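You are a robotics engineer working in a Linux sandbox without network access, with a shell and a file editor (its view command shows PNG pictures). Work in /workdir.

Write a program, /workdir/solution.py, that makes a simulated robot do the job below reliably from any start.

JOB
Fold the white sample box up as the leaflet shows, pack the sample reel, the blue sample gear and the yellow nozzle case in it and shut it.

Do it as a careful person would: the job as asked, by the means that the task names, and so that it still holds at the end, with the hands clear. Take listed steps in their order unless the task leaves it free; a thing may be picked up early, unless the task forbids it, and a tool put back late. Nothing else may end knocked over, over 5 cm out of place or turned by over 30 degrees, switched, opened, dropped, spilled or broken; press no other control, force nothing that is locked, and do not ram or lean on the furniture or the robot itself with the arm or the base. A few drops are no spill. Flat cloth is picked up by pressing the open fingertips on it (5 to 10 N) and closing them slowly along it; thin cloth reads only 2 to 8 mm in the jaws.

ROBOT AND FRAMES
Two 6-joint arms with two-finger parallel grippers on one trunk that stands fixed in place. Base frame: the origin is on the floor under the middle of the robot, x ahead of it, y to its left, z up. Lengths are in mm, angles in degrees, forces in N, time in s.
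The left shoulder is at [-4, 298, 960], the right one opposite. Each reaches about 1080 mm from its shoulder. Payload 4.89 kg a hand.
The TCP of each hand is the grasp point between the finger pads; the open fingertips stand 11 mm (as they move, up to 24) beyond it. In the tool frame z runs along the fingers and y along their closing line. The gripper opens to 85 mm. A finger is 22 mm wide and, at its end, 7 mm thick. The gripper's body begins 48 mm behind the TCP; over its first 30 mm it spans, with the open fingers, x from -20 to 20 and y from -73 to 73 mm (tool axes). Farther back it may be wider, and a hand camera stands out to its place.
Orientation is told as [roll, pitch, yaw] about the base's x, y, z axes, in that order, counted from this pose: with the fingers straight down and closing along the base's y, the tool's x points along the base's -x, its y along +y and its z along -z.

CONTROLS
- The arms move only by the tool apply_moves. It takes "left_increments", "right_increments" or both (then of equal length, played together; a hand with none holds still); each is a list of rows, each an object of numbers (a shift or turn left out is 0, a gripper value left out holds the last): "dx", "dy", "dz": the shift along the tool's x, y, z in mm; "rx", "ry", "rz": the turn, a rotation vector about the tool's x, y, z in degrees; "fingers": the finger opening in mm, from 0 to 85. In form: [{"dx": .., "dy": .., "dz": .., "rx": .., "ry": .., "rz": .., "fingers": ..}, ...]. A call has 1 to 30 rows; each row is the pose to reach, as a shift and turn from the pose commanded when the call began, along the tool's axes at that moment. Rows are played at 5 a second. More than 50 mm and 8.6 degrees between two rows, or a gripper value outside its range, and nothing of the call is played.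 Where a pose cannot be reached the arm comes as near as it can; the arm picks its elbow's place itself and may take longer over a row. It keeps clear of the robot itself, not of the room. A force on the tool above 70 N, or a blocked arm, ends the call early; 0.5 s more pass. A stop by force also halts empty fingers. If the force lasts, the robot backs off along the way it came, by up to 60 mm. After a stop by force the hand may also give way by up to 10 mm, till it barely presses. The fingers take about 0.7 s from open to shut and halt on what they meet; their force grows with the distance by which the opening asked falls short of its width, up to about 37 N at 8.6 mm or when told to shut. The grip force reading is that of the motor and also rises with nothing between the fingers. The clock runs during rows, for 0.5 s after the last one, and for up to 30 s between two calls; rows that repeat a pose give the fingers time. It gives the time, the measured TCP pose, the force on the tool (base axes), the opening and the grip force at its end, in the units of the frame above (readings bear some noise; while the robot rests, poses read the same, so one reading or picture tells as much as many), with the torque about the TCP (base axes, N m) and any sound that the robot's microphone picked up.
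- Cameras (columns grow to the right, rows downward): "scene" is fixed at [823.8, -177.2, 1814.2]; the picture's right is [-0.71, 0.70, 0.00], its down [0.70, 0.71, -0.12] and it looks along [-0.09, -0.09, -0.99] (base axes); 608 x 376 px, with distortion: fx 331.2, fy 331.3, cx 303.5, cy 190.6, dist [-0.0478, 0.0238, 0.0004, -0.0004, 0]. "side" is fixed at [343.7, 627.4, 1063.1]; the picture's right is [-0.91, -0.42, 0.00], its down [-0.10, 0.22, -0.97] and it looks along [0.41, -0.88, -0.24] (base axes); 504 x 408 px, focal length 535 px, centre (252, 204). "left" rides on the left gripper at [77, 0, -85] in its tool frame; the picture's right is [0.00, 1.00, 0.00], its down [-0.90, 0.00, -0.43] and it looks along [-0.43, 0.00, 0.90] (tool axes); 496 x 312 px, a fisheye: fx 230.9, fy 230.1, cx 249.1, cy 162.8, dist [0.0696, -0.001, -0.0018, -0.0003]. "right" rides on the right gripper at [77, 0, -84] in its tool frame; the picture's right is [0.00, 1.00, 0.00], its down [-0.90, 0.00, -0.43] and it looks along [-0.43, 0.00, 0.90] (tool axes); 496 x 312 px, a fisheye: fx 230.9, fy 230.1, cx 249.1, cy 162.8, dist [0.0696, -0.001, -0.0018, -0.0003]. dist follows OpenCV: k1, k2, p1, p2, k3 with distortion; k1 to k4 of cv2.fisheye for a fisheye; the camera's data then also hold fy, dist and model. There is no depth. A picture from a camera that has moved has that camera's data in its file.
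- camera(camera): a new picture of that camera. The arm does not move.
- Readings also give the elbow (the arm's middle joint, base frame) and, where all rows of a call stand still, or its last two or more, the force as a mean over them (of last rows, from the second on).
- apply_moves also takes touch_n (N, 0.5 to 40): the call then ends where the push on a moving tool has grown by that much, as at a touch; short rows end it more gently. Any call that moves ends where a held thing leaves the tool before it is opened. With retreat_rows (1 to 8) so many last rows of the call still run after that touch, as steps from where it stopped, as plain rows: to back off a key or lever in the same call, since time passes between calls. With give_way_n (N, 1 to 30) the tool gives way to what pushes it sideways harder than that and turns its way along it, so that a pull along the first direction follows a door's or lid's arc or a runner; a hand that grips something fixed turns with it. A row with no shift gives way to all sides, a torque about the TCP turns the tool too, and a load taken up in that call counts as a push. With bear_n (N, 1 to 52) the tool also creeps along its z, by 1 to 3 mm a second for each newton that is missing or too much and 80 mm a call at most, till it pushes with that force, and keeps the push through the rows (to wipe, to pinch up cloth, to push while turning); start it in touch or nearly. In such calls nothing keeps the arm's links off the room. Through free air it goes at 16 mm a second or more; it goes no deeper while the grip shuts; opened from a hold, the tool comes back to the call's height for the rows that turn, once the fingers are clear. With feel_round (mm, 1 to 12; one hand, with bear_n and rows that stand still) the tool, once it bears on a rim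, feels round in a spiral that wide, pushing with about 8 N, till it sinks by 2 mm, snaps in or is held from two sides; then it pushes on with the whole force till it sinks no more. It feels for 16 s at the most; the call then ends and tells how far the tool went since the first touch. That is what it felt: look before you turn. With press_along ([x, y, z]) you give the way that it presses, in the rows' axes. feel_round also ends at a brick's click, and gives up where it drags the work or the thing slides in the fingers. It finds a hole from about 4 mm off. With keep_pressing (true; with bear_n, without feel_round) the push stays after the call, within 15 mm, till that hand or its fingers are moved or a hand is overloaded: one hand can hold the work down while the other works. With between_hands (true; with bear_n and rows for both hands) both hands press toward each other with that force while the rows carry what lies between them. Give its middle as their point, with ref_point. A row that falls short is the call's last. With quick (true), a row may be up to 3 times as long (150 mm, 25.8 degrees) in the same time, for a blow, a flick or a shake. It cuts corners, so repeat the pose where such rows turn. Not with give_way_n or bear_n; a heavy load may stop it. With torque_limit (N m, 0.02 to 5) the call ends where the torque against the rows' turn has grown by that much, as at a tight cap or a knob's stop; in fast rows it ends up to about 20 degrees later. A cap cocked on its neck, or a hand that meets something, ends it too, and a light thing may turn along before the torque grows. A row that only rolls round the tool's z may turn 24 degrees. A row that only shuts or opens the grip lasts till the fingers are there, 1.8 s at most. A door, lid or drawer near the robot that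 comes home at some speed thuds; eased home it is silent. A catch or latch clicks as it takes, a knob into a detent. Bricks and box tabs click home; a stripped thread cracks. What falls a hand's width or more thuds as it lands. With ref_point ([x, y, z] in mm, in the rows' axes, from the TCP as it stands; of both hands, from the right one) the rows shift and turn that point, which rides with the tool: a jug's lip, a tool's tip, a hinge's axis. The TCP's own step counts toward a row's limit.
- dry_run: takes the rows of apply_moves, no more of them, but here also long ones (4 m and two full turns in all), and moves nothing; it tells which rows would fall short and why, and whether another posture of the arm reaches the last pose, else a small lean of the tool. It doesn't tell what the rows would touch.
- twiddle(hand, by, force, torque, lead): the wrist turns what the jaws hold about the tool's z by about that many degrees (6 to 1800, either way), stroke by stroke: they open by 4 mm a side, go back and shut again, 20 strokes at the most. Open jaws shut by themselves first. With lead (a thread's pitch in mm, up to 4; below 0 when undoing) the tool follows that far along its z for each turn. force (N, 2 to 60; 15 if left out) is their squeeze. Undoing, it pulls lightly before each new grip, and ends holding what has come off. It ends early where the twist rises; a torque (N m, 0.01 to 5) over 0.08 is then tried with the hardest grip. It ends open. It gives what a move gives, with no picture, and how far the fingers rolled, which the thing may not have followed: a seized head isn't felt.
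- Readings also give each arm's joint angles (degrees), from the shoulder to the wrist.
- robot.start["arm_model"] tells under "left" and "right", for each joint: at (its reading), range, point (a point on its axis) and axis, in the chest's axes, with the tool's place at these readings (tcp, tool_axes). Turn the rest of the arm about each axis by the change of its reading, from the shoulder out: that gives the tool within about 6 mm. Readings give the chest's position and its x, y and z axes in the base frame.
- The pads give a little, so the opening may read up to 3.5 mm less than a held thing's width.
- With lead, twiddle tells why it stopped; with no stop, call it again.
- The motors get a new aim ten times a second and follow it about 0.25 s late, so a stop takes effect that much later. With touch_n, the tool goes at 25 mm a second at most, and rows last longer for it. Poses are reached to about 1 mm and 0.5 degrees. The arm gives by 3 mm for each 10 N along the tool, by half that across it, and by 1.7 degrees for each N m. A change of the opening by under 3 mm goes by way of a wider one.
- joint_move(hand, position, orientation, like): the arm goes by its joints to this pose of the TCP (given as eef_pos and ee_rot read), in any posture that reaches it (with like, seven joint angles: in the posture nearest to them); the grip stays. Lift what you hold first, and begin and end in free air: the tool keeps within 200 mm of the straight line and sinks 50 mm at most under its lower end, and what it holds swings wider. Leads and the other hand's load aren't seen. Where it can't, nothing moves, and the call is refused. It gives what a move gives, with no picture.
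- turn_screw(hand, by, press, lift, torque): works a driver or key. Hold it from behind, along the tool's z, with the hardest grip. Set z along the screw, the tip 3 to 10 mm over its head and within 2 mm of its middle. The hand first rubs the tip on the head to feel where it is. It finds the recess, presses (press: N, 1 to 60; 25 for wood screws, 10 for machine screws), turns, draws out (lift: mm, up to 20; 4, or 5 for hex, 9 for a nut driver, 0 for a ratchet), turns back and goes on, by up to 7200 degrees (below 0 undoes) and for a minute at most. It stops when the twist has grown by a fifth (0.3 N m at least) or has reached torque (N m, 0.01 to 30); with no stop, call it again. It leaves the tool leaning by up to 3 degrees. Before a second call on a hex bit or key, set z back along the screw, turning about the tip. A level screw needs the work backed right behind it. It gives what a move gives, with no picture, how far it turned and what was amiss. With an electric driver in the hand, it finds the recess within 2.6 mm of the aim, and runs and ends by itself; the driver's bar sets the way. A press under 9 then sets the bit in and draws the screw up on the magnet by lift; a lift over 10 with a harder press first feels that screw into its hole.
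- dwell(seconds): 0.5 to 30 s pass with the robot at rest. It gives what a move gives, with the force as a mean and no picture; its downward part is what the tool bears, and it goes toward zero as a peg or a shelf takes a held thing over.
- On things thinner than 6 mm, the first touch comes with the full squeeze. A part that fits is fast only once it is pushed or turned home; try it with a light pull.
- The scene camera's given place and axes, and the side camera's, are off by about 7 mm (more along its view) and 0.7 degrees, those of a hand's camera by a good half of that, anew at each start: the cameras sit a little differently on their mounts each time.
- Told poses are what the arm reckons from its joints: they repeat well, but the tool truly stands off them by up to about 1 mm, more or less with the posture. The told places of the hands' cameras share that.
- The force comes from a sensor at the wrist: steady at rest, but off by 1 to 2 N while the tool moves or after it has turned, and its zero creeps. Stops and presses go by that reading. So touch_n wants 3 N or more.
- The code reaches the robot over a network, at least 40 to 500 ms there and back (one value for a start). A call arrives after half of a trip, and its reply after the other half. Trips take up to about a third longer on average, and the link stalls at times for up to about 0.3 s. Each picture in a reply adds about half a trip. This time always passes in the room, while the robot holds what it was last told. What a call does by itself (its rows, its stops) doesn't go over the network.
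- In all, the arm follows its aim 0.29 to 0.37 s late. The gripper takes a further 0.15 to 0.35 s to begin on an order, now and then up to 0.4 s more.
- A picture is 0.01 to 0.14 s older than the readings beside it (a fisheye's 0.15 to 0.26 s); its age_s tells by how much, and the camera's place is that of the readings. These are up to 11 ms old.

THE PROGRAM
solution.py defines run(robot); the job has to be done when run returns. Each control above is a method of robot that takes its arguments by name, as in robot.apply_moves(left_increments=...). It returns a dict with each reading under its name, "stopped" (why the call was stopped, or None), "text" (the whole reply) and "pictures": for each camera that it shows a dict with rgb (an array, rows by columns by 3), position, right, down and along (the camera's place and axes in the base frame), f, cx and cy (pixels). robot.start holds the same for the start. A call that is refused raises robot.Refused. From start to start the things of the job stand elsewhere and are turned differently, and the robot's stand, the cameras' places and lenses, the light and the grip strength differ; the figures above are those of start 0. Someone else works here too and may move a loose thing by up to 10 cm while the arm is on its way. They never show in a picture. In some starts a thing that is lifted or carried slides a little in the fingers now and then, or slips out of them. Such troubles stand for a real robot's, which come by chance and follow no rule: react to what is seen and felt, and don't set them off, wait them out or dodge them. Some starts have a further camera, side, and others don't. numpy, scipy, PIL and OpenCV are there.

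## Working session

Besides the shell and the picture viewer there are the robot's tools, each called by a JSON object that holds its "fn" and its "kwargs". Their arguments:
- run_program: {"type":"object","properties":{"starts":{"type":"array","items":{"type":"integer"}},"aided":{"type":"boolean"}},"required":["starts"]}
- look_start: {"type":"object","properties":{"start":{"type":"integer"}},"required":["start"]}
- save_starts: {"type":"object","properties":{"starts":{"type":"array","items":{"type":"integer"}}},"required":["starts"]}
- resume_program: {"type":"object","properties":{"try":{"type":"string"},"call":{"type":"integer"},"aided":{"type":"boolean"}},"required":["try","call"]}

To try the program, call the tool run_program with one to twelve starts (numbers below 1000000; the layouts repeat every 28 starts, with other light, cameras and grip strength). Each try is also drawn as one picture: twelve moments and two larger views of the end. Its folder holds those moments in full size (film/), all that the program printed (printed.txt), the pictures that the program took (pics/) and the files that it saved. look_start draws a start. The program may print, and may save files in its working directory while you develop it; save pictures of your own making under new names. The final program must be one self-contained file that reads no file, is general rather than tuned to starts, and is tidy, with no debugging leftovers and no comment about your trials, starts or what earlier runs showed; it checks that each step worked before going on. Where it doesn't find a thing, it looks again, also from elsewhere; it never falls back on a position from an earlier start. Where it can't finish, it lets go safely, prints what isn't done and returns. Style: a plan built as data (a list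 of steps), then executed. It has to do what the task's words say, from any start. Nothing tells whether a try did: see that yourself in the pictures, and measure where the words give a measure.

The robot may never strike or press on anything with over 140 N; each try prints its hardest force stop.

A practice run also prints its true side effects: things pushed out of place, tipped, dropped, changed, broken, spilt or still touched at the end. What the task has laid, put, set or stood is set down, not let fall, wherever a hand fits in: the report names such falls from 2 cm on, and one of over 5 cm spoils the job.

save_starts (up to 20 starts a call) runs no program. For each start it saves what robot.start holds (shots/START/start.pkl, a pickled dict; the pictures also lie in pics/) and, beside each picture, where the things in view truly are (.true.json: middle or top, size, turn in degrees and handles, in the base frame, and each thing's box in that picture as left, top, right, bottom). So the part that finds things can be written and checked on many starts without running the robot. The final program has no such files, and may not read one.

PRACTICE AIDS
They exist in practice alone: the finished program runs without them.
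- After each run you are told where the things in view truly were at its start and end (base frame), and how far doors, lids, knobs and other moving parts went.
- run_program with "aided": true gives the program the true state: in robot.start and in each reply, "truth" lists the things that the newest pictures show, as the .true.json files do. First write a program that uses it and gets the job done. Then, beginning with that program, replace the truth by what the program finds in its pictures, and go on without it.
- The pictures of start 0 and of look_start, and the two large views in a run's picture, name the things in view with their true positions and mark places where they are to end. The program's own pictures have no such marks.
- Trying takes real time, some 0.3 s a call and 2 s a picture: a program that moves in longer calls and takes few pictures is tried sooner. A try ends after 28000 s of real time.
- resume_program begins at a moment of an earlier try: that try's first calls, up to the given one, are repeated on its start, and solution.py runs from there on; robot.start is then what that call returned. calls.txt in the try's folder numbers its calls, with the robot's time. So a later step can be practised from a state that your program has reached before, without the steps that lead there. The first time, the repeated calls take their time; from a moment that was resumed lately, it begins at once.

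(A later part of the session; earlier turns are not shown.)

View /workdir/v/a.png

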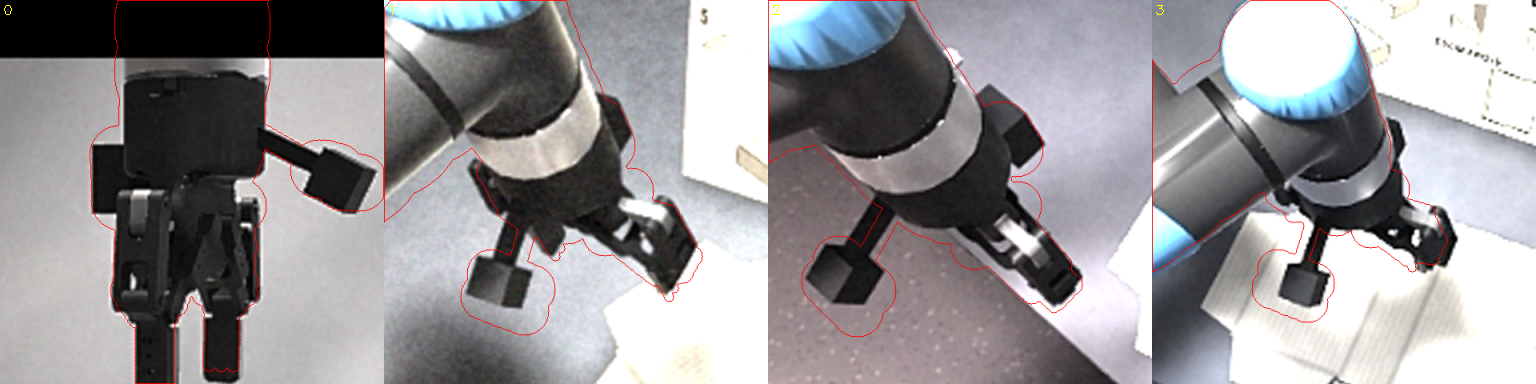

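```bash
cd /workdir && ls && cat lib1.py
```

```text
__pycache__
camlib.py
kin.py
lib0.py
lib1.py
ll
mont.py
pics
pv
runs
shots
solution.py
st.py
start0
v
import numpy as np, pickle, cv2
from scipy.spatial.transform import Rotation as Rot
R0=np.diag([-1.,1,-1])
def Rx(a): return Rot.from_euler('x',a,degrees=True).as_matrix()
def Ry(a): return Rot.from_euler('y',a,degrees=True).as_matrix()
def Rz(a): return Rot.from_euler('z',a,degrees=True).as_matrix()
def rpy2R(r): return Rot.from_euler('xyz',r,degrees=True).as_matrix()@R0
def R2rpy(R): return Rot.from_matrix(R@R0).as_euler('xyz',degrees=True)
def V(*a): return np.array(a,float)
def sind(a): return np.sin(np.radians(a))
def cosd(a): return np.cos(np.radians(a))
def tiplen(w): return np.sqrt(57.5**2-(w/2-5.7)**2)-33
H=('left','right')
LOG=open('log.txt','a')
def log(*a): print(*a,file=LOG,flush=True)
AB={'left side':'LS','right side':'RS','left front ear':'LF','right front ear':'RF','left back ear':'LB','right back ear':'RB','front wall':'FW','wall top':'WT','inner wall':'IW','back wall':'BW','lid':'LID','left lid wing':'LW','right lid wing':'RW','lid flap':'FL'}
class Rig:
    def __init__(s,robot):
        s.r=robot; s.last=robot.start; s.cmd={}; s.n=0
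        if 'left_eef_pos' not in s.last: s.last=robot.dwell(seconds=.5); s.n=1
        s.O=np.zeros(3); s.B=np.eye(3)
        for h in H: s.sync(h)
    def truth(s): return {t['name'].replace('white sample box ',''):t for t in s.last.get('truth',[])}
    def boxtruth(s):
        T=s.truth(); b=T['white sample box']
        M={'left side':(-81,0),'right side':(81,0),'front wall':(0,-69.5),'back wall':(0,69.5)}
        A=[(0,0)]+[M[k] for k in M if k in T]; B=[b['centre'][:2]]+[T[k]['pivot'][:2] for k in M if k in T]
        if 'lid' in T and 'back wall' in T and abs(T['back wall']['now'])<3 and abs(T['lid']['now'])<3:
            A+=[(0,122.5),(0,188.7)];B+=[T['lid']['pivot'][:2],T['lid']['centre'][:2]]
        A=np.array(A)@[1,1j];B=np.array(B)@[1,1j]
        a=np.angle(np.sum((B-B.mean())*np.conj(A-A.mean()))); o=B.mean()-A.mean()*np.exp(1j*a)
        s.O=V(o.real,o.imag,740); s.B=Rz(np.degrees(a)); log('box',s.O.round(1),np.degrees(a).round(2))
    def meas(s,h): return np.array(s.last[h+'_eef_pos'],float),rpy2R(s.last[h+'_ee_rot'])
    def force(s,h): return s.B.T@np.array(s.last[h+'_force'])
    def sync(s,h):
        p,R=s.meas(h); f=R.T@np.array(s.last[h+'_force'])
        if np.linalg.norm(f)>2.5: p=p-R@(f*[.15,.15,.3])
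        s.cmd[h]=(p,R)
    def at(s,h,pt=(0,0,24.2),cmd=False):
        p,R=s.cmd[h] if cmd else s.meas(h); return s.B.T@(p+R@V(*pt)-s.O)
    def ori(s,h): return s.B.T@s.cmd[h][1]
    def pose(s,p,R,w=None,pt=(0,0,24.2)):
        R=s.B@R; return (s.O+s.B@V(*p)-R@V(*pt),R,w)
    quiet=False
    def ang(s,k):
        T=s.truth(); return next((T[n]['now'] for n in AB if AB[n]==k and n in T),None)
    def report(s,tag=''):
        if s.quiet and not any('reach' in k for k in s.last): return
        T=s.truth(); L=s.last
        extra=[l for l in L['text'].split('\n') if not l.startswith(('left_','right_','time','chest','left joints allow','right joints allow'))]
        b=T.get('white sample box',{})
        log(f"[{s.n}] {tag} t={L.get('time')}",*[f"{h[0].upper()} {s.at(h).round(1).tolist()} F{s.force(h).round(1).tolist()} w{L[h+'_width']}" for h in H],'|',' '.join(f"{AB[k]}={T[k]['now']:.0f}" for k in AB if k in T and abs(T[k]['now'])>.4),b.get('centre'),b.get('yaw'),b.get('tilt'),*[e[:150].replace('the force on the tool changed by as much as was asked; the commanded pose now lies on the row','TOUCH')[:110] for e in extra])
    def pic(s,*cams):
        for c in cams:
            r=s.r.camera(camera=c); s.n+=1
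            if 'truth' in r: s.last['truth']=r['truth']
        s.report('pic'); return r['pictures'][c]
    def move(s,left=None,right=None,step=40,tag='',**kw):
        P={h:([p] if isinstance(p,tuple) else list(p)) for h,p in (('left',left),('right',right)) if p is not None}
        n=max(map(len,P.values()))
        for h in P: P[h]+=[P[h][-1]]*(n-len(P[h]))
        rows={h:[] for h in P}; prev={h:s.cmd[h] for h in P}
        for i in range(n):
            D={h:(P[h][i][0]-prev[h][0],Rot.from_matrix(prev[h][1].T@P[h][i][1]).as_rotvec()) for h in P}
            m=int(max(max(1,np.ceil(np.linalg.norm(d)/step),np.ceil(np.degrees(np.linalg.norm(r))/8)) for d,r in D.values()))
            for h in P:
                for k in range(1,m+1): rows[h].append((prev[h][0]+D[h][0]*k/m,prev[h][1]@Rot.from_rotvec(D[h][1]*k/m).as_matrix(),P[h][i][2]))
                prev[h]=P[h][i]
        N=len(next(iter(rows.values())))
        for a in range(0,N,30):
            args={}
            for h in P:
                p0,Ra=s.cmd[h]; out=[]
                for p,R,w in rows[h][a:a+30]:
                    r=dict(zip(('dx','dy','dz','rx','ry','rz'),map(float,np.r_[Ra.T@(p-p0),Rot.from_matrix(Ra.T@R).as_rotvec(degrees=True)])))
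                    if w is not None: r['fingers']=float(w)
                    out.append(r)
                args[h+'_increments']=out; s.cmd[h]=(p,R)
            s.last=s.r.apply_moves(**args,**kw); s.n+=1
            short=any('reach' in k for k in s.last)
            if s.last['stopped'] or short or 'bear_n' in kw:
                for h in P: s.sync(h)
            s.report(tag)
            if s.last['stopped'] or short: return False
        return True
    def go(s,h,p,R=None,w=None,pt=(0,0,24.2),**kw):
        return s.move(**{h:s.pose(p,s.ori(h) if R is None else R,w,pt)},**kw)
    def rel(s,h,d,w=None,**kw):
        p,R=s.cmd[h]; return s.move(**{h:(p+s.B@V(*d),R,w)},**kw)
    def dwell(s,t): s.last=s.r.dwell(seconds=t); s.n+=1; s.report('dwell')
    def hold(s,h,n=20):
        s.rel(h,(0,0,-25),touch_n=4,tag='touch')
        p,R=s.cmd[h]
        s.move(**{h:[(p,R,None)]*6},bear_n=n,keep_pressing=True,press_along=list(R.T@V(0,0,-1)),tag='hold')
```

```bash
cd /workdir && cat st.py && cat kin.py && cat solution.py && cat camlib.py && cat ll pv
```

```text
from lib1 import *
Z=V(0,0,1)
def lean(d,a): return Rot.from_rotvec(np.cross(Z,d)*np.radians(a)).as_matrix()
X,Y=V(1,0,0),V(0,1,0)
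def hold(g,h,xy,R,w=40,n=30,zs=80):
    pt=(0,0,tiplen(w))
    g.move(**{h:[g.pose((*xy,zs),R,w,pt),g.pose((*xy,14),R,w,pt)]}); g.hold(h,n)
def up(g,h,z=90):
    p=g.at(h,cmd=True); g.rel(h,(0,0,z-p[2]),step=20)
def fold(g,h,hinge,u,L,peak,yaw,r2=None,times=1,tilt=3,back=True):
    """lift a flat panel's edge and fold it over"""
    hinge=V(*hinge,0); R=lean(-u,tilt)@Rz(yaw)@R0; pt=(-11*np.sign(R[:,0]@u),0,24.2)
    def P(r,z): return g.pose(hinge+u*r+Z*z,R,0,pt)
    q=g.quiet; g.quiet=True
    g.move(**{h:[P(L+6,80),P(L+6,6)]})
    g.move(**{h:P(L+6,-5)},touch_n=3,step=2)
    z=g.at(h,pt)[2]-1; f0=g.force(h)
    g.move(**{h:[P(L+5,z),P(L+2,z)]})
    for r in np.arange(L,L-12,-1.5):
        g.move(**{h:[P(r,z)]*3}); f=g.force(h)-f0
        if f@u-.6*f[2]>2.5: break
    e=(g.at(h,pt)-hinge)@u; log('edge',round(r,1),round(e,1),f.round(1),round(z,1))
    hinge=hinge+u*(e-L); r=L-2; g.quiet=q
    g.move(**{h:[P((r-.08*a)*cosd(a),z+(r-.08*a)*sind(a)) for a in range(5,61,5)]},tag='lift')
    r2=r2 or L-11; hinge=hinge-2*u
    def push(a): return P(r2*cosd(a)+sind(a),z+2+r2*sind(a)-cosd(a))
    for i in range(times):
        g.move(**{h:[push(a) for a in list(range(70,peak,10))+[peak]]},tag='over')
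        if back: g.move(**{h:[push(a) for a in range(peak-10,69,-15)]+[push(70)]},tag='back')
def ear(g,h,sx,sy,R,peak=160,r=48,z=22):
    hinge=V(sx*84,sy*67.2,z)
    def P(a,dz=0):
        d=V(-sx*sind(a),sy*cosd(a),0); n=V(-sx*cosd(a),-sy*sind(a),0)
        sup=11*abs(R[:,0]@n)+7*abs(R[:,1]@n)
        return g.pose(hinge+r*d-n*(sup+1)+Z*dz,R,0)
    g.move(**{h:[P(-12,55),P(-12)]+[P(a) for a in list(range(0,peak,10))+[peak]]},tag='ear',step=25)
    g.move(**{h:[P(a) for a in range(peak-15,70,-15)]+[P(75),P(75,55)]},tag='earback',step=25)
def stage1(g):
    g.boxtruth()
    hold(g,'left',(0,50),lean(Y,35)@Rz(-90)@R0)
    fold(g,'right',(-81,-25),-X,53.3,146,0,times=2); up(g,'right'); g.boxtruth()
    fold(g,'right',(81,-25),X,53.3,146,0,times=2); up(g,'right'); g.pic('scene'); g.boxtruth()
    for sx in (1,-1): ear(g,'right',sx,-1,R0)
    g.pic('side','scene')
def front(g,h='right',x=0):
    fold(g,h,(x,-125.2),-Y,55.3,120,90,back=False)
    g.pic('side')
    R=g.ori(h); pt=(-11,0,24.2)
    for y,z in ((-92,42),(-82,50),(-72,58),(-62,66),(-52,68)):
        g.go(h,(x,y,z),pt=pt,step=6)
    g.pic('side')
    for y,z in ((-42,62),(-38,54),(-36,46),(-36,38)):
        g.go(h,(x,y,z),pt=pt,step=6)
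    g.pic('side')
    for y,z in ((-38,30),(-42,24),(-48,20),(-55,18),(-60,18),(-64,18)):
        g.go(h,(x,y,z),pt=pt,step=6)
    g.pic('side')
def rot2(r,a): return V(0,-r*cosd(a),r*sind(a))
def front(g,h='right',x=0):
    fold(g,h,(x,-127.6),-Y,52,105,90,back=False)
    R=g.ori(h); pt=(-11,0,24.2); H0=V(x,-69.5,-.5)
    P=lambda p:g.pose(p,R,0,pt)
    g.move(**{h:[P((x,-165,42)),P((x,-165,20)),P((x,-128,20))]},step=10)
    def L(a,b,d=21): return H0+rot2(58,a)+rot2(d,a+b)+rot2(1,a+b-90)
    for a in range(0,91,15):
        g.move(**{h:[P(L(max(a-7.5,0),100)),P(L(a,100))]},tag=f'roll{a}')
    g.pic('left')
    for b in (115,130): g.move(**{h:[P(L(90,b))]},tag=f'b{b}')
    g.move(**{h:[P(L(90,100)),P(L(75,90)),P(L(60,80)),P(L(45,60)),P((x,-135,65))]},step=10)
    g.pic('left')
def lock(g,h='right',x=0):
    def P(y,z,w,l):
        return g.pose((x,y,z),lean(-Y,l)@R0,w,(0,w/2+2,tiplen(w)))
    def Q(z,w,l,y=-70.5):
        return g.pose((x,y,z),lean(-Y,l)@R0,w,(0,-w/2,tiplen(w)))
    g.move(**{h:P(-125,62,42,15)})
    for y in (-95,-75,-55,-40): g.move(**{h:P(y,60,42,15)},step=8)
    for z,w,l in ((46,42,15),(36,39,12),(28,34,8),(22,28,5),(19,20,2),(19,12,0),(19,0,0)):
        g.move(**{h:[Q(z,w,l)]*3},step=5)
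        if w in (34,0): g.pic('left','right')
    g.move(**{h:[Q(19,20,0,-77)]*3},step=5)
import numpy as np, pickle
from scipy.spatial.transform import Rotation as Rot
from scipy.spatial import cKDTree
AM=pickle.load(open('/workdir/shots/0/start.pkl','rb'))['arm_model']
J=[0,1,3,4,5,6]; CH=np.array([0,0,960.])
def rod(a,t):
    K=np.array([[0,-a[2],a[1]],[a[2],0,-a[0]],[-a[1],a[0],0]]); return np.eye(3)+np.sin(t)*K+(1-np.cos(t))*K@K
M={h:dict(at=np.array(m['at'])[J],P=np.array(m['point'])[J],A=np.array(m['axis'])[J],tcp=np.array(m['tcp']),R=np.array(m['tool_axes']).T,rng=np.array(m['range'])[J]) for h,m in AM.items()}
def fk(h,q):
    m=M[h]; R=np.eye(3); t=CH.copy(); P=[];A=[]
    for i in range(6):
        P.append(R@m['P'][i]+t); A.append(R@m['A'][i])
        Q=rod(m['A'][i]/np.linalg.norm(m['A'][i]),np.radians(q[i]-m['at'][i])); t=t+R@(m['P'][i]-Q@m['P'][i]); R=R@Q
    return R@m['tcp']+t,R@m['R'],np.array(P),np.array(A)
def ik(h,p,R,q=None):
    q=np.array(M[h]['at'] if q is None else q,float)
    for i in range(60):
        t,Q,P,A=fk(h,q); e=np.r_[(p-t)/300,Rot.from_matrix(R@Q.T).as_rotvec()]
        if np.linalg.norm(e)<1e-3: break
        Jm=np.r_[np.cross(A,t-P).T/300,A.T]; d=np.linalg.solve(Jm.T@Jm+1e-3*np.eye(6),Jm.T@e)
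        q=np.clip(q+np.degrees(d)*min(1,.3/np.abs(d).max()),M[h]['rng'][:,0],M[h]['rng'][:,1])
    return q,np.linalg.norm(e)<3e-3
def caps(a,b,r):
    a,b=np.array(a,float),np.array(b,float); n=int(np.linalg.norm(b-a)/(r*.6))+2
    return np.c_[np.linspace(a,b,n),np.full(n,r)]
def hand(w):
    tip=np.sqrt(57.5**2-(w/2-5.7)**2)-33; S=[]; k=w/85; d=(55.5+7*k,-64-23.6*k)
    for s in(-1,1):
        for x in(-1,0,1):
            S+=[caps((7.5*x,s*(w/2+3.7),tip-3.7),(7.5*x,s*(w/2+3.7),tip-36),3.8),caps((7*x,s*(w/2+7),tip-38),(7*x,s*(w/2+25.5),tip-51),7),
                caps((13*x,s*(w/2+7.5),tip-44.5),(13*x,s*13.2,-77.5),7),caps((6*x,s*(w/2+25.5),tip-51),(6*x,s*d[0],d[1]),7),caps((6*x,s*30,-83.5),(6*x,s*d[0],d[1]),8)]
        S+=[caps((-17,s*28,-82),(17,s*28,-82),15)]
    S+=[caps((-17,0,-80),(17,0,-80),15),caps((0,0,-115),(0,0,-140),39),caps((0,0,-150),(0,0,-265),41),caps((-42,0,-85),(-42,0,-108),17),caps((38,0,-118),(75,0,-98),6)]
    for x in (-7,7): S+=[caps((82+x*.9,-14,-96+x*.43),(82+x*.9,14,-96+x*.43),15)]
    return np.concatenate(S)
def body(h,q,w):
    t,R,P,A=fk(h,q); Hd=hand(w); Hd[:,:3]=Hd[:,:3]@R.T+t
    wc=t-242*R[:,2]; n=(P[4]-P[3]); n/=np.linalg.norm(n); m=(P[4]-wc)/100
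    e=P[2]+n*((P[1]-P[2])@n)
    return np.concatenate([Hd,caps(wc,P[4]+20*m,42),caps(P[4],P[3]-20*n,42),caps(P[3],P[2],39),caps(P[2],e+15*n,58),caps(e,P[1],48)])
def clear(a,b):
    D=np.linalg.norm(a[:,None,:3]-b[None,:,:3],axis=2)-a[:,None,3]-b[None,:,3]; i,j=np.unravel_index(D.argmin(),D.shape)
    return D[i,j],(a[i,:3]+b[j,:3])/2
import sys,os
sys.path.insert(0,'/workdir')
from st import *
def run(robot):
    g=Rig(robot); g.boxtruth(); h='right'
    g.go(h,(-45,-67.3,24),R0,20,step=8)
    g.move(right=[g.pose((-45,-67.3,24),R0,7)]*5)
    g.rel('left',(0,0,20)); g.sync('left'); up(g,'left',80)
    RL=lean(Y,25)@Rz(-90)@R0
    g.go('left',(45,-67,75),RL,0,pt=(5,0,24.2))
    g.rel('left',(0,0,-25),touch_n=4)
    for n in range(8):
        g.rel('left',(0,0,-2))
        if 'click' in g.last['text']: break
    g.pic('left','side')
    g.rel('left',(0,0,40))
    g.rel(h,(0,0,0),w=40); g.dwell(2)
    g.rel(h,(0,0,60),step=10); g.dwell(2);g.pic('right')
import numpy as np, cv2, json
def load(fn):
    d=json.load(open(fn[:-4]+'.json')); d={k:(np.array(v) if isinstance(v,list) else v) for k,v in d.items()}
    d['rgb']=cv2.imread(fn)[:,:,::-1].copy(); return d
def project(c,P):
    P=np.asarray(P,float)-c['position']
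    x,y,z=P@c['right'],P@c['down'],P@c['along']
    k=c.get('dist'); fy=c.get('fy',c['f'])
    if c.get('model')=='fisheye':
        r=np.hypot(x,y)+1e-9; t=np.arctan2(r,z); t2=t*t
        s=t*(1+t2*(k[0]+t2*(k[1]+t2*(k[2]+t2*k[3]))))/r; u,v=x*s,y*s
    else:
        z=np.maximum(z,1e-3); u,v=x/z,y/z
        if k is not None:
            r2=u*u+v*v; s=1+r2*(k[0]+r2*(k[1]+r2*k[4]))
            u,v=u*s+2*k[2]*u*v+k[3]*(r2+2*u*u),v*s+k[2]*(r2+2*v*v)+2*k[3]*u*v
    return np.stack([c['f']*u+c['cx'],fy*v+c['cy']],-1)
def ortho(c,o,ex,ey,w,h,s=1.0):
    U,V=np.meshgrid(np.arange(int(w*s))/s,np.arange(int(h*s))/s)
    P=np.array(o)+U[...,None]*np.array(ex)+V[...,None]*np.array(ey)
    m=project(c,P).astype(np.float32)
    return cv2.remap(c['rgb'],m[...,0],m[...,1],cv2.INTER_CUBIC)
#!/bin/bash
d=$(ls -d /workdir/runs/*/ | sort -V | tail -1); echo $d; cut -c1-${2:-330} $d/log.txt | tail -${1:-100}
#!/usr/bin/env python3
# pv cam [n last] [crop size] : montage of the last run's pictures cropped round the box
import sys,glob,re,cv2,numpy as np
sys.path.insert(0,'/workdir')
from camlib import *
from mont import mont
import os
d=os.environ.get('D') or sorted(glob.glob('/workdir/runs/*/'),key=lambda s:int(s.split('/')[-2].split('_')[0]))[-1]
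cams=sys.argv[1].split(','); n=int(sys.argv[2]) if len(sys.argv)>2 else 6; S=float(sys.argv[3]) if len(sys.argv)>3 else 170
b=[l for l in open(d+'/log.txt') if l.startswith('box')][-1]; o=np.array([float(x) for x in re.findall(r'-?\d+\.?\d*',b)[:3]])+[0,0,50]
F=sorted(f for c in cams for f in glob.glob(d+f'/pics/*_{c}.png'))[-n:]; ims=[]
for f in F:
    c=load(f); im=c['rgb'][:,:,::-1]
    if c.get('model')!='fisheye':
        u=project(c,o); r=S*c['f']/np.linalg.norm(o-c['position']); k=210/r
        im=cv2.warpAffine(im,np.array([[k,0,240-k*u[0]],[0,k,180-k*u[1]]]),(496,340),flags=cv2.INTER_CUBIC)
    ims.append(im.copy())
mont(ims,'/workdir/v/a.png',min(3,len(ims)) if len(ims)!=4 else 2,1,[f.split('/')[-1] for f in F])
```

View /workdir/start0/pics/000_scene.png

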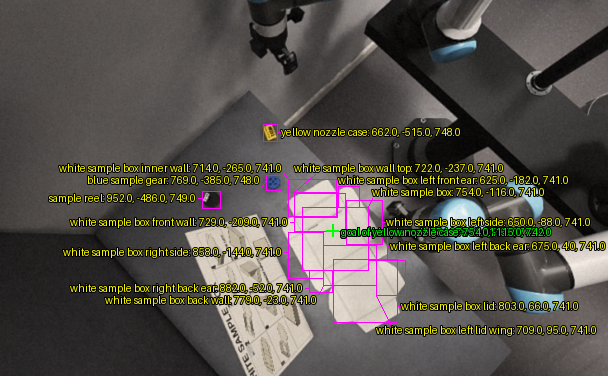

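View /workdir/start0/pics/000_side.png

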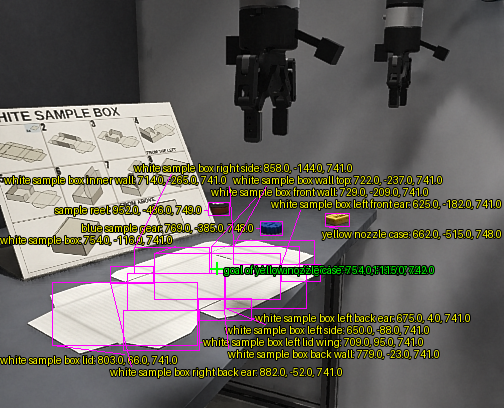

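```bash
cd /workdir && ls runs v pics; cut -c1-300 runs/012_start12/log.txt | tail -45; cat shots/12/pics/*scene.true.json | head -c 5000
```

```text
pics:

runs:
003_start0
004_start4
005_start4
006_start4
007_start4
008_start4
009_start4
010_start12
011_start12
012_start12
013_start12
014_start12
015_start12

v:
a.png
b.png
box [643.8 -17.5 740. ] 3.82
edge 49.0 51.3 [ 1.7 -6.2 -0.6] -2.7
[7] lift t=87.4 L [-0.7, 49.6, 5.3] F[-2.9, 2.5, 29.6] w41.6 R [0.9, -163.5, 42.7] F[-1.8, -8.7, 11.6] w0.0 | LS=82 RS=80 LF=80 RF=82 LB=-22 RB=-19 WT=5 IW=57 BW=0 LID=-0 [644.0, -17.0, 741.0] 4.0 0
[8] over t=89.2 L [-0.7, 49.6, 5.3] F[-2.5, 2.2, 30.2] w41.6 R [-0.6, -127.5, 40.2] F[1.4, -1.3, -0.8] w0.0 | LS=82 RS=80 LF=80 RF=82 LB=-22 RB=-19 FW=5 WT=11 IW=92 BW=0 LID=-0 [644.0, -17.0, 741.0] 4.0 0
[9]  t=92.4 L [-0.7, 49.6, 5.3] F[-2.0, 1.4, 29.7] w41.6 R [-0.1, -139.6, 20.8] F[1.1, -1.1, -0.4] w0.0 | LS=82 RS=80 LF=80 RF=82 LB=-22 RB=-19 FW=2 WT=7 IW=82 BW=0 LID=-0 [644.0, -17.0, 741.0] 4.0 0
[10] roll0 t=93.6 L [-0.7, 49.6, 5.3] F[-2.3, 2.3, 30.1] w41.6 R [0.0, -136.8, 21.6] F[0.5, -3.7, -0.6] w0.0 | LS=82 RS=80 LF=80 RF=82 LB=-22 RB=-19 FW=3 WT=8 IW=86 BW=0 LID=-0 [644.0, -17.0, 741.0] 4.0 0
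[11] roll15 t=94.8 L [-0.7, 49.6, 5.3] F[-2.2, 2.0, 30.0] w41.6 R [-0.1, -129.3, 34.7] F[0.8, -3.0, -0.9] w0.0 | LS=82 RS=80 LF=80 RF=82 LB=-22 RB=-19 FW=17 WT=9 IW=86 BW=0 LID=-0 [644.0, -17.0, 741.0] 4.0 0
[12] roll30 t=95.9 L [-0.7, 49.6, 5.3] F[-2.1, 1.8, 30.2] w41.6 R [-0.1, -118.8, 46.2] F[1.0, -3.0, 0.4] w0.0 | LS=82 RS=80 LF=80 RF=82 LB=-22 RB=-19 FW=32 WT=9 IW=85 BW=0 LID=-0 [644.0, -17.0, 741.0] 4.0 0
[13] roll45 t=97.1 L [-0.7, 49.6, 5.3] F[-2.5, 1.6, 30.6] w41.6 R [0.0, -105.8, 54.7] F[0.3, -1.6, 0.6] w0.0 | LS=82 RS=80 LF=80 RF=82 LB=-22 RB=-19 FW=46 WT=9 IW=85 BW=0 LID=-0 [644.0, -17.0, 741.0] 4.0 0
[14] roll60 t=98.3 L [-0.6, 49.6, 5.3] F[-1.9, 1.2, 30.4] w41.6 R [0.1, -90.4, 59.4] F[1.0, -1.7, 0.3] w0.0 | LS=82 RS=80 LF=84 RF=83 LB=-22 RB=-19 FW=61 WT=9 IW=85 BW=0 LID=-0 [644.0, -17.0, 741.0] 4.0 0
[15] roll75 t=99.5 L [-0.6, 49.6, 5.3] F[-2.1, 2.0, 31.0] w41.6 R [-0.1, -74.7, 59.7] F[1.2, -1.5, 1.8] w0.0 | LS=82 RS=80 LF=87 RF=91 LB=-22 RB=-19 FW=76 WT=9 IW=86 BW=0 LID=-0 [644.0, -17.0, 741.0] 4.0 0
[16] roll90 t=100.6 L [-0.6, 49.6, 5.3] F[-1.8, 2.0, 31.0] w41.6 R [-0.3, -60.3, 57.4] F[1.8, -1.3, 3.4] w0.0 | LS=82 RS=82 LF=96 RF=108 LB=-22 RB=-19 FW=90 WT=9 IW=84 BW=0 LID=-0 [644.0, -17.0, 741.0] 4.0 0
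[17] pic t=100.6 L [-0.6, 49.6, 5.3] F[-1.8, 2.0, 31.0] w41.6 R [-0.3, -60.3, 57.4] F[1.8, -1.3, 3.4] w0.0 | LS=82 RS=82 LF=96 RF=108 LB=-22 RB=-19 FW=90 WT=9 IW=84 BW=0 LID=-0 [644.0, -17.0, 741.0] 4.0 0
[18] b115 t=101.8 L [-0.6, 49.6, 5.3] F[-1.4, 1.8, 30.1] w41.6 R [-0.1, -59.6, 57.1] F[-2.8, 1.4, 14.4] w0.0 | LS=82 RS=82 LF=96 RF=108 LB=-22 RB=-19 FW=91 WT=9 IW=83 BW=0 LID=-0 [644.0, -17.0, 741.0] 4.0 0
[19] b130 t=102.8 L [-0.7, 49.6, 5.3] F[-1.1, 2.1, 29.4] w41.6 R [-0.2, -61.1, 57.1] F[-3.9, 2.2, 24.9] w0.0 | LS=82 RS=82 LF=94 RF=106 LB=-22 RB=-19 FW=89 WT=9 IW=84 BW=0 LID=-0 [644.0, -17.0, 741.0] 4.0 0
[20]  t=106.0 L [-0.6, 49.6, 5.3] F[-2.1, 3.1, 30.9] w41.6 R [-0.1, -146.3, 66.4] F[0.3, 0.4, -1.4] w0.0 | LS=82 RS=80 LF=80 RF=82 LB=-22 RB=-19 FW=47 WT=2 IW=47 BW=0 LID=-0 [644.0, -17.0, 741.0] 4.0 0
[21] pic t=106.0 L [-0.6, 49.6, 5.3] F[-2.1, 3.1, 30.9] w41.6 R [-0.1, -146.3, 66.4] F[0.3, 0.4, -1.4] w0.0 | LS=82 RS=80 LF=80 RF=82 LB=-22 RB=-19 FW=47 WT=2 IW=47 BW=0 LID=-0 [644.0, -17.0, 741.0] 4.0 0
[22]  t=109.5 L [-0.5, 49.5, 5.3] F[-1.9, 2.8, 30.3] w41.6 R [0.4, -146.7, 54.9] F[-3.0, -5.3, 0.4] w42.1 | LS=82 RS=80 LF=80 RF=82 LB=-22 RB=-19 FW=47 WT=2 IW=47 BW=0 LID=-0 [644.0, -17.0, 741.0] 4.0 0
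[23]  t=111.1 L [-0.5, 49.5, 5.3] F[-1.7, 2.1, 29.7] w41.6 R [0.1, -117.2, 53.0] F[-2.9, -6.1, 1.7] w41.6 | LS=82 RS=80 LF=83 RF=82 LB=-22 RB=-18 FW=59 WT=3 IW=59 BW=0 LID=-0 [644.0, -17.0, 741.0] 4.0 0
[24]  t=112.5 L [-0.5, 49.5, 5.3] F[-1.6, 1.9, 29.9] w41.6 R [-0.2, -97.4, 53.3] F[-2.9, -6.3, 2.3] w42.1 | LS=82 RS=80 LF=87 RF=86 LB=-22 RB=-18 FW=75 WT=6 IW=74 BW=0 LID=-0 [644.0, -17.0, 741.0] 4.0 0
[25]  t=113.9 L [-0.5, 49.5, 5.3] F[-1.9, 2.7, 29.3] w41.6 R [0.1, -77.5, 53.6] F[-3.1, -6.6, 2.3] w42.1 | LS=82 RS=80 LF=95 RF=94 LB=-22 RB=-18 FW=91 WT=6 IW=68 BW=0 LID=-0 [644.0, -17.0, 741.0] 4.0 0
[26]  t=115.0 L [-0.5, 49.5, 5.3] F[-1.8, 2.5, 29.9] w41.6 R [-0.4, -62.6, 53.1] F[-2.8, -6.9, 2.1] w42.4 | LS=82 RS=81 LF=96 RF=95 LB=-22 RB=-18 FW=91 WT=7 IW=72 BW=0 LID=-0 [644.0, -17.0, 741.0] 4.0 0
[27]  t=116.8 L [-0.5, 49.5, 5.3] F[-2.0, 2.8, 30.2] w41.6 R [0.1, -50.1, 50.3] F[-2.3, -6.6, 2.3] w43.2 | LS=82 RS=81 LF=96 RF=95 LB=-22 RB=-18 FW=91 WT=7 IW=78 BW=0 LID=-0 [644.0, -17.0, 741.0] 4.0 0
[28]  t=118.5 L [-0.6, 49.4, 5.4] F[-1.2, 2.4, 29.5] w41.6 R [0.0, -50.5, 44.6] F[-5.0, -4.8, 11.6] w41.3 | LS=83 RS=83 LF=93 RF=94 LB=-22 RB=-18 FW=91 WT=6 IW=93 BW=0 LID=-0 [644.0, -17.0, 741.0] 4.0 0
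[29]  t=119.6 L [-0.6, 49.5, 5.3] F[-1.6, 1.6, 29.6] w41.6 R [-0.2, -53.4, 38.7] F[-3.4, -10.0, 2.1] w35.6 | LS=84 RS=84 LF=91 RF=91 LB=-22 RB=-18 FW=90 WT=11 IW=107 BW=0 LID=-0 [644.0, -17.0, 741.0] 4.0 0 stopped in row 3 (right hand): the held thing left the tool; the commanded pose is now the mea
[31] pic t=119.6 L [-0.6, 49.5, 5.3] F[-1.6, 1.6, 29.6] w41.6 R [-0.2, -53.4, 38.7] F[-3.4, -10.0, 2.1] w35.6 | LS=84 RS=84 LF=91 RF=91 LB=-22 RB=-18 FW=90 WT=9 IW=107 BW=0 LID=-0 [644.0, -17.0, 741.0] 4.0 0 stopped in row 3 (right hand): the held thing left the tool; the commanded pose is now the m
[32]  t=122.5 L [-0.6, 49.4, 5.4] F[-1.9, 2.1, 30.1] w41.6 R [0.2, -55.7, 30.1] F[-3.5, -4.3, 14.5] w29.7 | LS=85 RS=85 LF=90 RF=90 LB=-22 RB=-18 FW=90 WT=19 IW=113 BW=0 LID=-0 [644.0, -17.0, 741.0] 4.0 0
[33]  t=123.9 L [-0.6, 49.3, 5.4] F[-1.4, 1.7, 29.9] w41.6 R [0.2, -59.2, 25.4] F[-3.5, -3.7, 10.6] w22.7 | LS=86 RS=86 LF=90 RF=90 LB=-22 RB=-18 FW=90 WT=31 IW=117 BW=0 LID=-0 [644.0, -17.0, 741.0] 4.0 0
[34]  t=125.3 L [-0.6, 49.3, 5.4] F[-2.1, 1.7, 29.7] w41.6 R [0.2, -64.1, 21.5] F[-2.8, -3.8, 4.5] w13.5 | LS=87 RS=87 LF=90 RF=90 LB=-22 RB=-18 FW=90 WT=46 IW=120 BW=0 LID=-0 [644.0, -17.0, 741.0] 4.0 0
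[35]  t=126.9 L [-0.5, 49.2, 5.4] F[-2.0, 1.6, 30.1] w41.6 R [-0.1, -67.4, 20.1] F[-0.1, 3.9, 0.4] w5.9 | LS=88 RS=88 LF=90 RF=90 LB=-22 RB=-18 FW=90 WT=54 IW=126 BW=0 LID=-0 [644.0, -18.0, 741.0] 4.0 0
[37] pic t=126.9 L [-0.5, 49.2, 5.4] F[-2.0, 1.6, 30.1] w41.6 R [-0.1, -67.4, 20.1] F[-0.1, 3.9, 0.4] w5.9 | LS=88 RS=88 LF=90 RF=90 LB=-22 RB=-18 FW=90 WT=54 IW=126 BW=0 LID=-0 [644.0, -18.0, 741.0] 4.0 0
[38]  t=128.7 L [-0.6, 48.9, 5.4] F[-2.3, 1.2, 30.2] w41.6 R [-1.1, -67.5, 19.6] F[-2.8, -3.5, 0.7] w20.0 | LS=88 RS=88 LF=90 RF=90 LB=-22 RB=-18 FW=90 WT=45 IW=121 BW=0 LID=-0 [644.0, -18.0, 741.0] 4.0 0
{"time_s": 0.0, "things": [{"name": "white sample box", "centre": [642.0, -18.0, 741.0], "size": [162.0, 139.0, 2.0], "yaw": 4.0, "tilt": 0, "foot_top_z": [740.0, 742.0], "box": [258, 146, 320, 206]}, {"name": "sample reel", "centre": [638.0, -388.0, 749.0], "size": [54.0, 54.0, 18.0], "yaw": 19.0, "tilt": 0, "foot_top_z": [740.0, 758.0]}, {"name": "white sample box inside", "top": [642.0, -16.0, 742.0], "size": [136.0, 106.0], "yaw": 4.0}, {"name": "blue sample gear", "centre": [738.0, -288.0, 748.0], "size": [48.0, 48.0, 16.0], "yaw": -67.0, "tilt": 0, "foot_top_z": [740.0, 756.0], "box": [372, 181, 388, 197]}, {"name": "yellow nozzle case", "centre": [559.0, -415.0, 748.0], "size": [50.0, 32.0, 17.0], "yaw": 78.0, "tilt": 0, "foot_top_z": [740.0, 757.0], "box": [389, 254, 402, 266]}, {"name": "white sample box left back ear", "centre": [529.0, 71.0, 741.0], "handles": [[538.0, 93.0, 741.0]], "moves": "turns", "axis": [1.0, 0.06, 0.0], "pivot": [530.0, 43.0, 741.0], "now": 0.0, "shut_open": [90.0, 0.0], "box": [236, 182, 258, 203]}, {"name": "white sample box left side", "centre": [534.0, -24.0, 741.0], "moves": "turns", "axis": [-0.06, 1.0, 0.0], "pivot": [561.0, -23.0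, 741.0], "now": -0.0, "shut_open": [90.0, 0.0], "box": [251, 189, 298, 221]}, {"name": "white sample box back wall", "centre": [635.0, 78.0, 741.0], "moves": "turns", "axis": [1.0, 0.06, 0.0], "pivot": [637.0, 52.0, 741.0], "now": -0.0, "shut_open": [90.0, 0.0], "box": [243, 142, 281, 188]}, {"name": "white sample box left lid wing", "centre": [532.0, 168.0, 741.0], "handles": [[513.0, 180.0, 741.0]], "moves": "turns", "axis": [-0.06, 1.0, 0.0], "pivot": [552.0, 166.0, 741.0], "now": 0.0, "shut_open": [90.0, 0.0], "box": [206, 165, 242, 186]}, {"name": "white sample box lid", "centre": [630.0, 171.0, 741.0], "moves": "turns", "axis": [1.0, 0.06, 0.0], "pivot": [634.0, 105.0, 741.0], "now": 0.0, "shut_open": [90.0, 0.0], "box": [207, 136, 261, 181]}, {"name": "white sample box left front ear", "centre": [541.0, -121.0, 741.0], "handles": [[553.0, -143.0, 741.0]], "moves": "turns", "axis": [-1.0, -0.06, 0.0], "pivot": [538.0, -92.0, 741.0], "now": -0.0, "shut_open": [90.0, 0.0], "box": [290, 207, 314, 226]}, {"name": "white sample box front wall", "centre": [648.0, -114.0, 741.0], "moves": "turns", "axis": [-1.0, -0.06, 0.0], "pivot": [646.0, -87.0, 741.0], "now": -0.0, "shut_open": [90.0, 0.0], "box": [298, 163, 336, 214]}, {"name": "white sample box right back ear", "centre": [743.0, 85.0, 741.0], "handles": [[737.0, 106.0, 741.0]], "moves": "turns", "axis": [1.0, 0.06, 0.0], "pivot": [745.0, 56.0, 741.0], "now": 0.0, "shut_open": [90.0, 0.0], "box": [267, 129, 289, 146]}, {"name": "white sample box right side", "centre": [749.0, -11.0, 741.0], "moves": "turns", "axis": [0.06, -1.0, 0.0], "pivot": [722.0, -12.0, 741.0], "now": -0.0, "shut_open": [90.0, 0.0], "box": [282, 133, 326, 163]}, {"name": "white sample box wall top", "centre": [650.0, -142.0, 741.0], "moves": "turns",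 "axis": [-1.0, -0.06, 0.0], "pivot": [649.0, -140.0, 741.0], "now": -0.0, "shut_open": [90.0, 0.0], "box": [314, 171, 336, 214]}, {"name": "white sample box right lid wing", "centre": [727.0, 181.0, 741.0], "handles": [[744.0, 195.0, 741.0]], "moves": "turns", "axis": [0.06, -1.0, 0.0], "pivot": [707.0, 176.0, 741.0], "now": 0.0, "shut_open": [90.0, 0.0], "box": [257, 123, 266, 139]}]}
```

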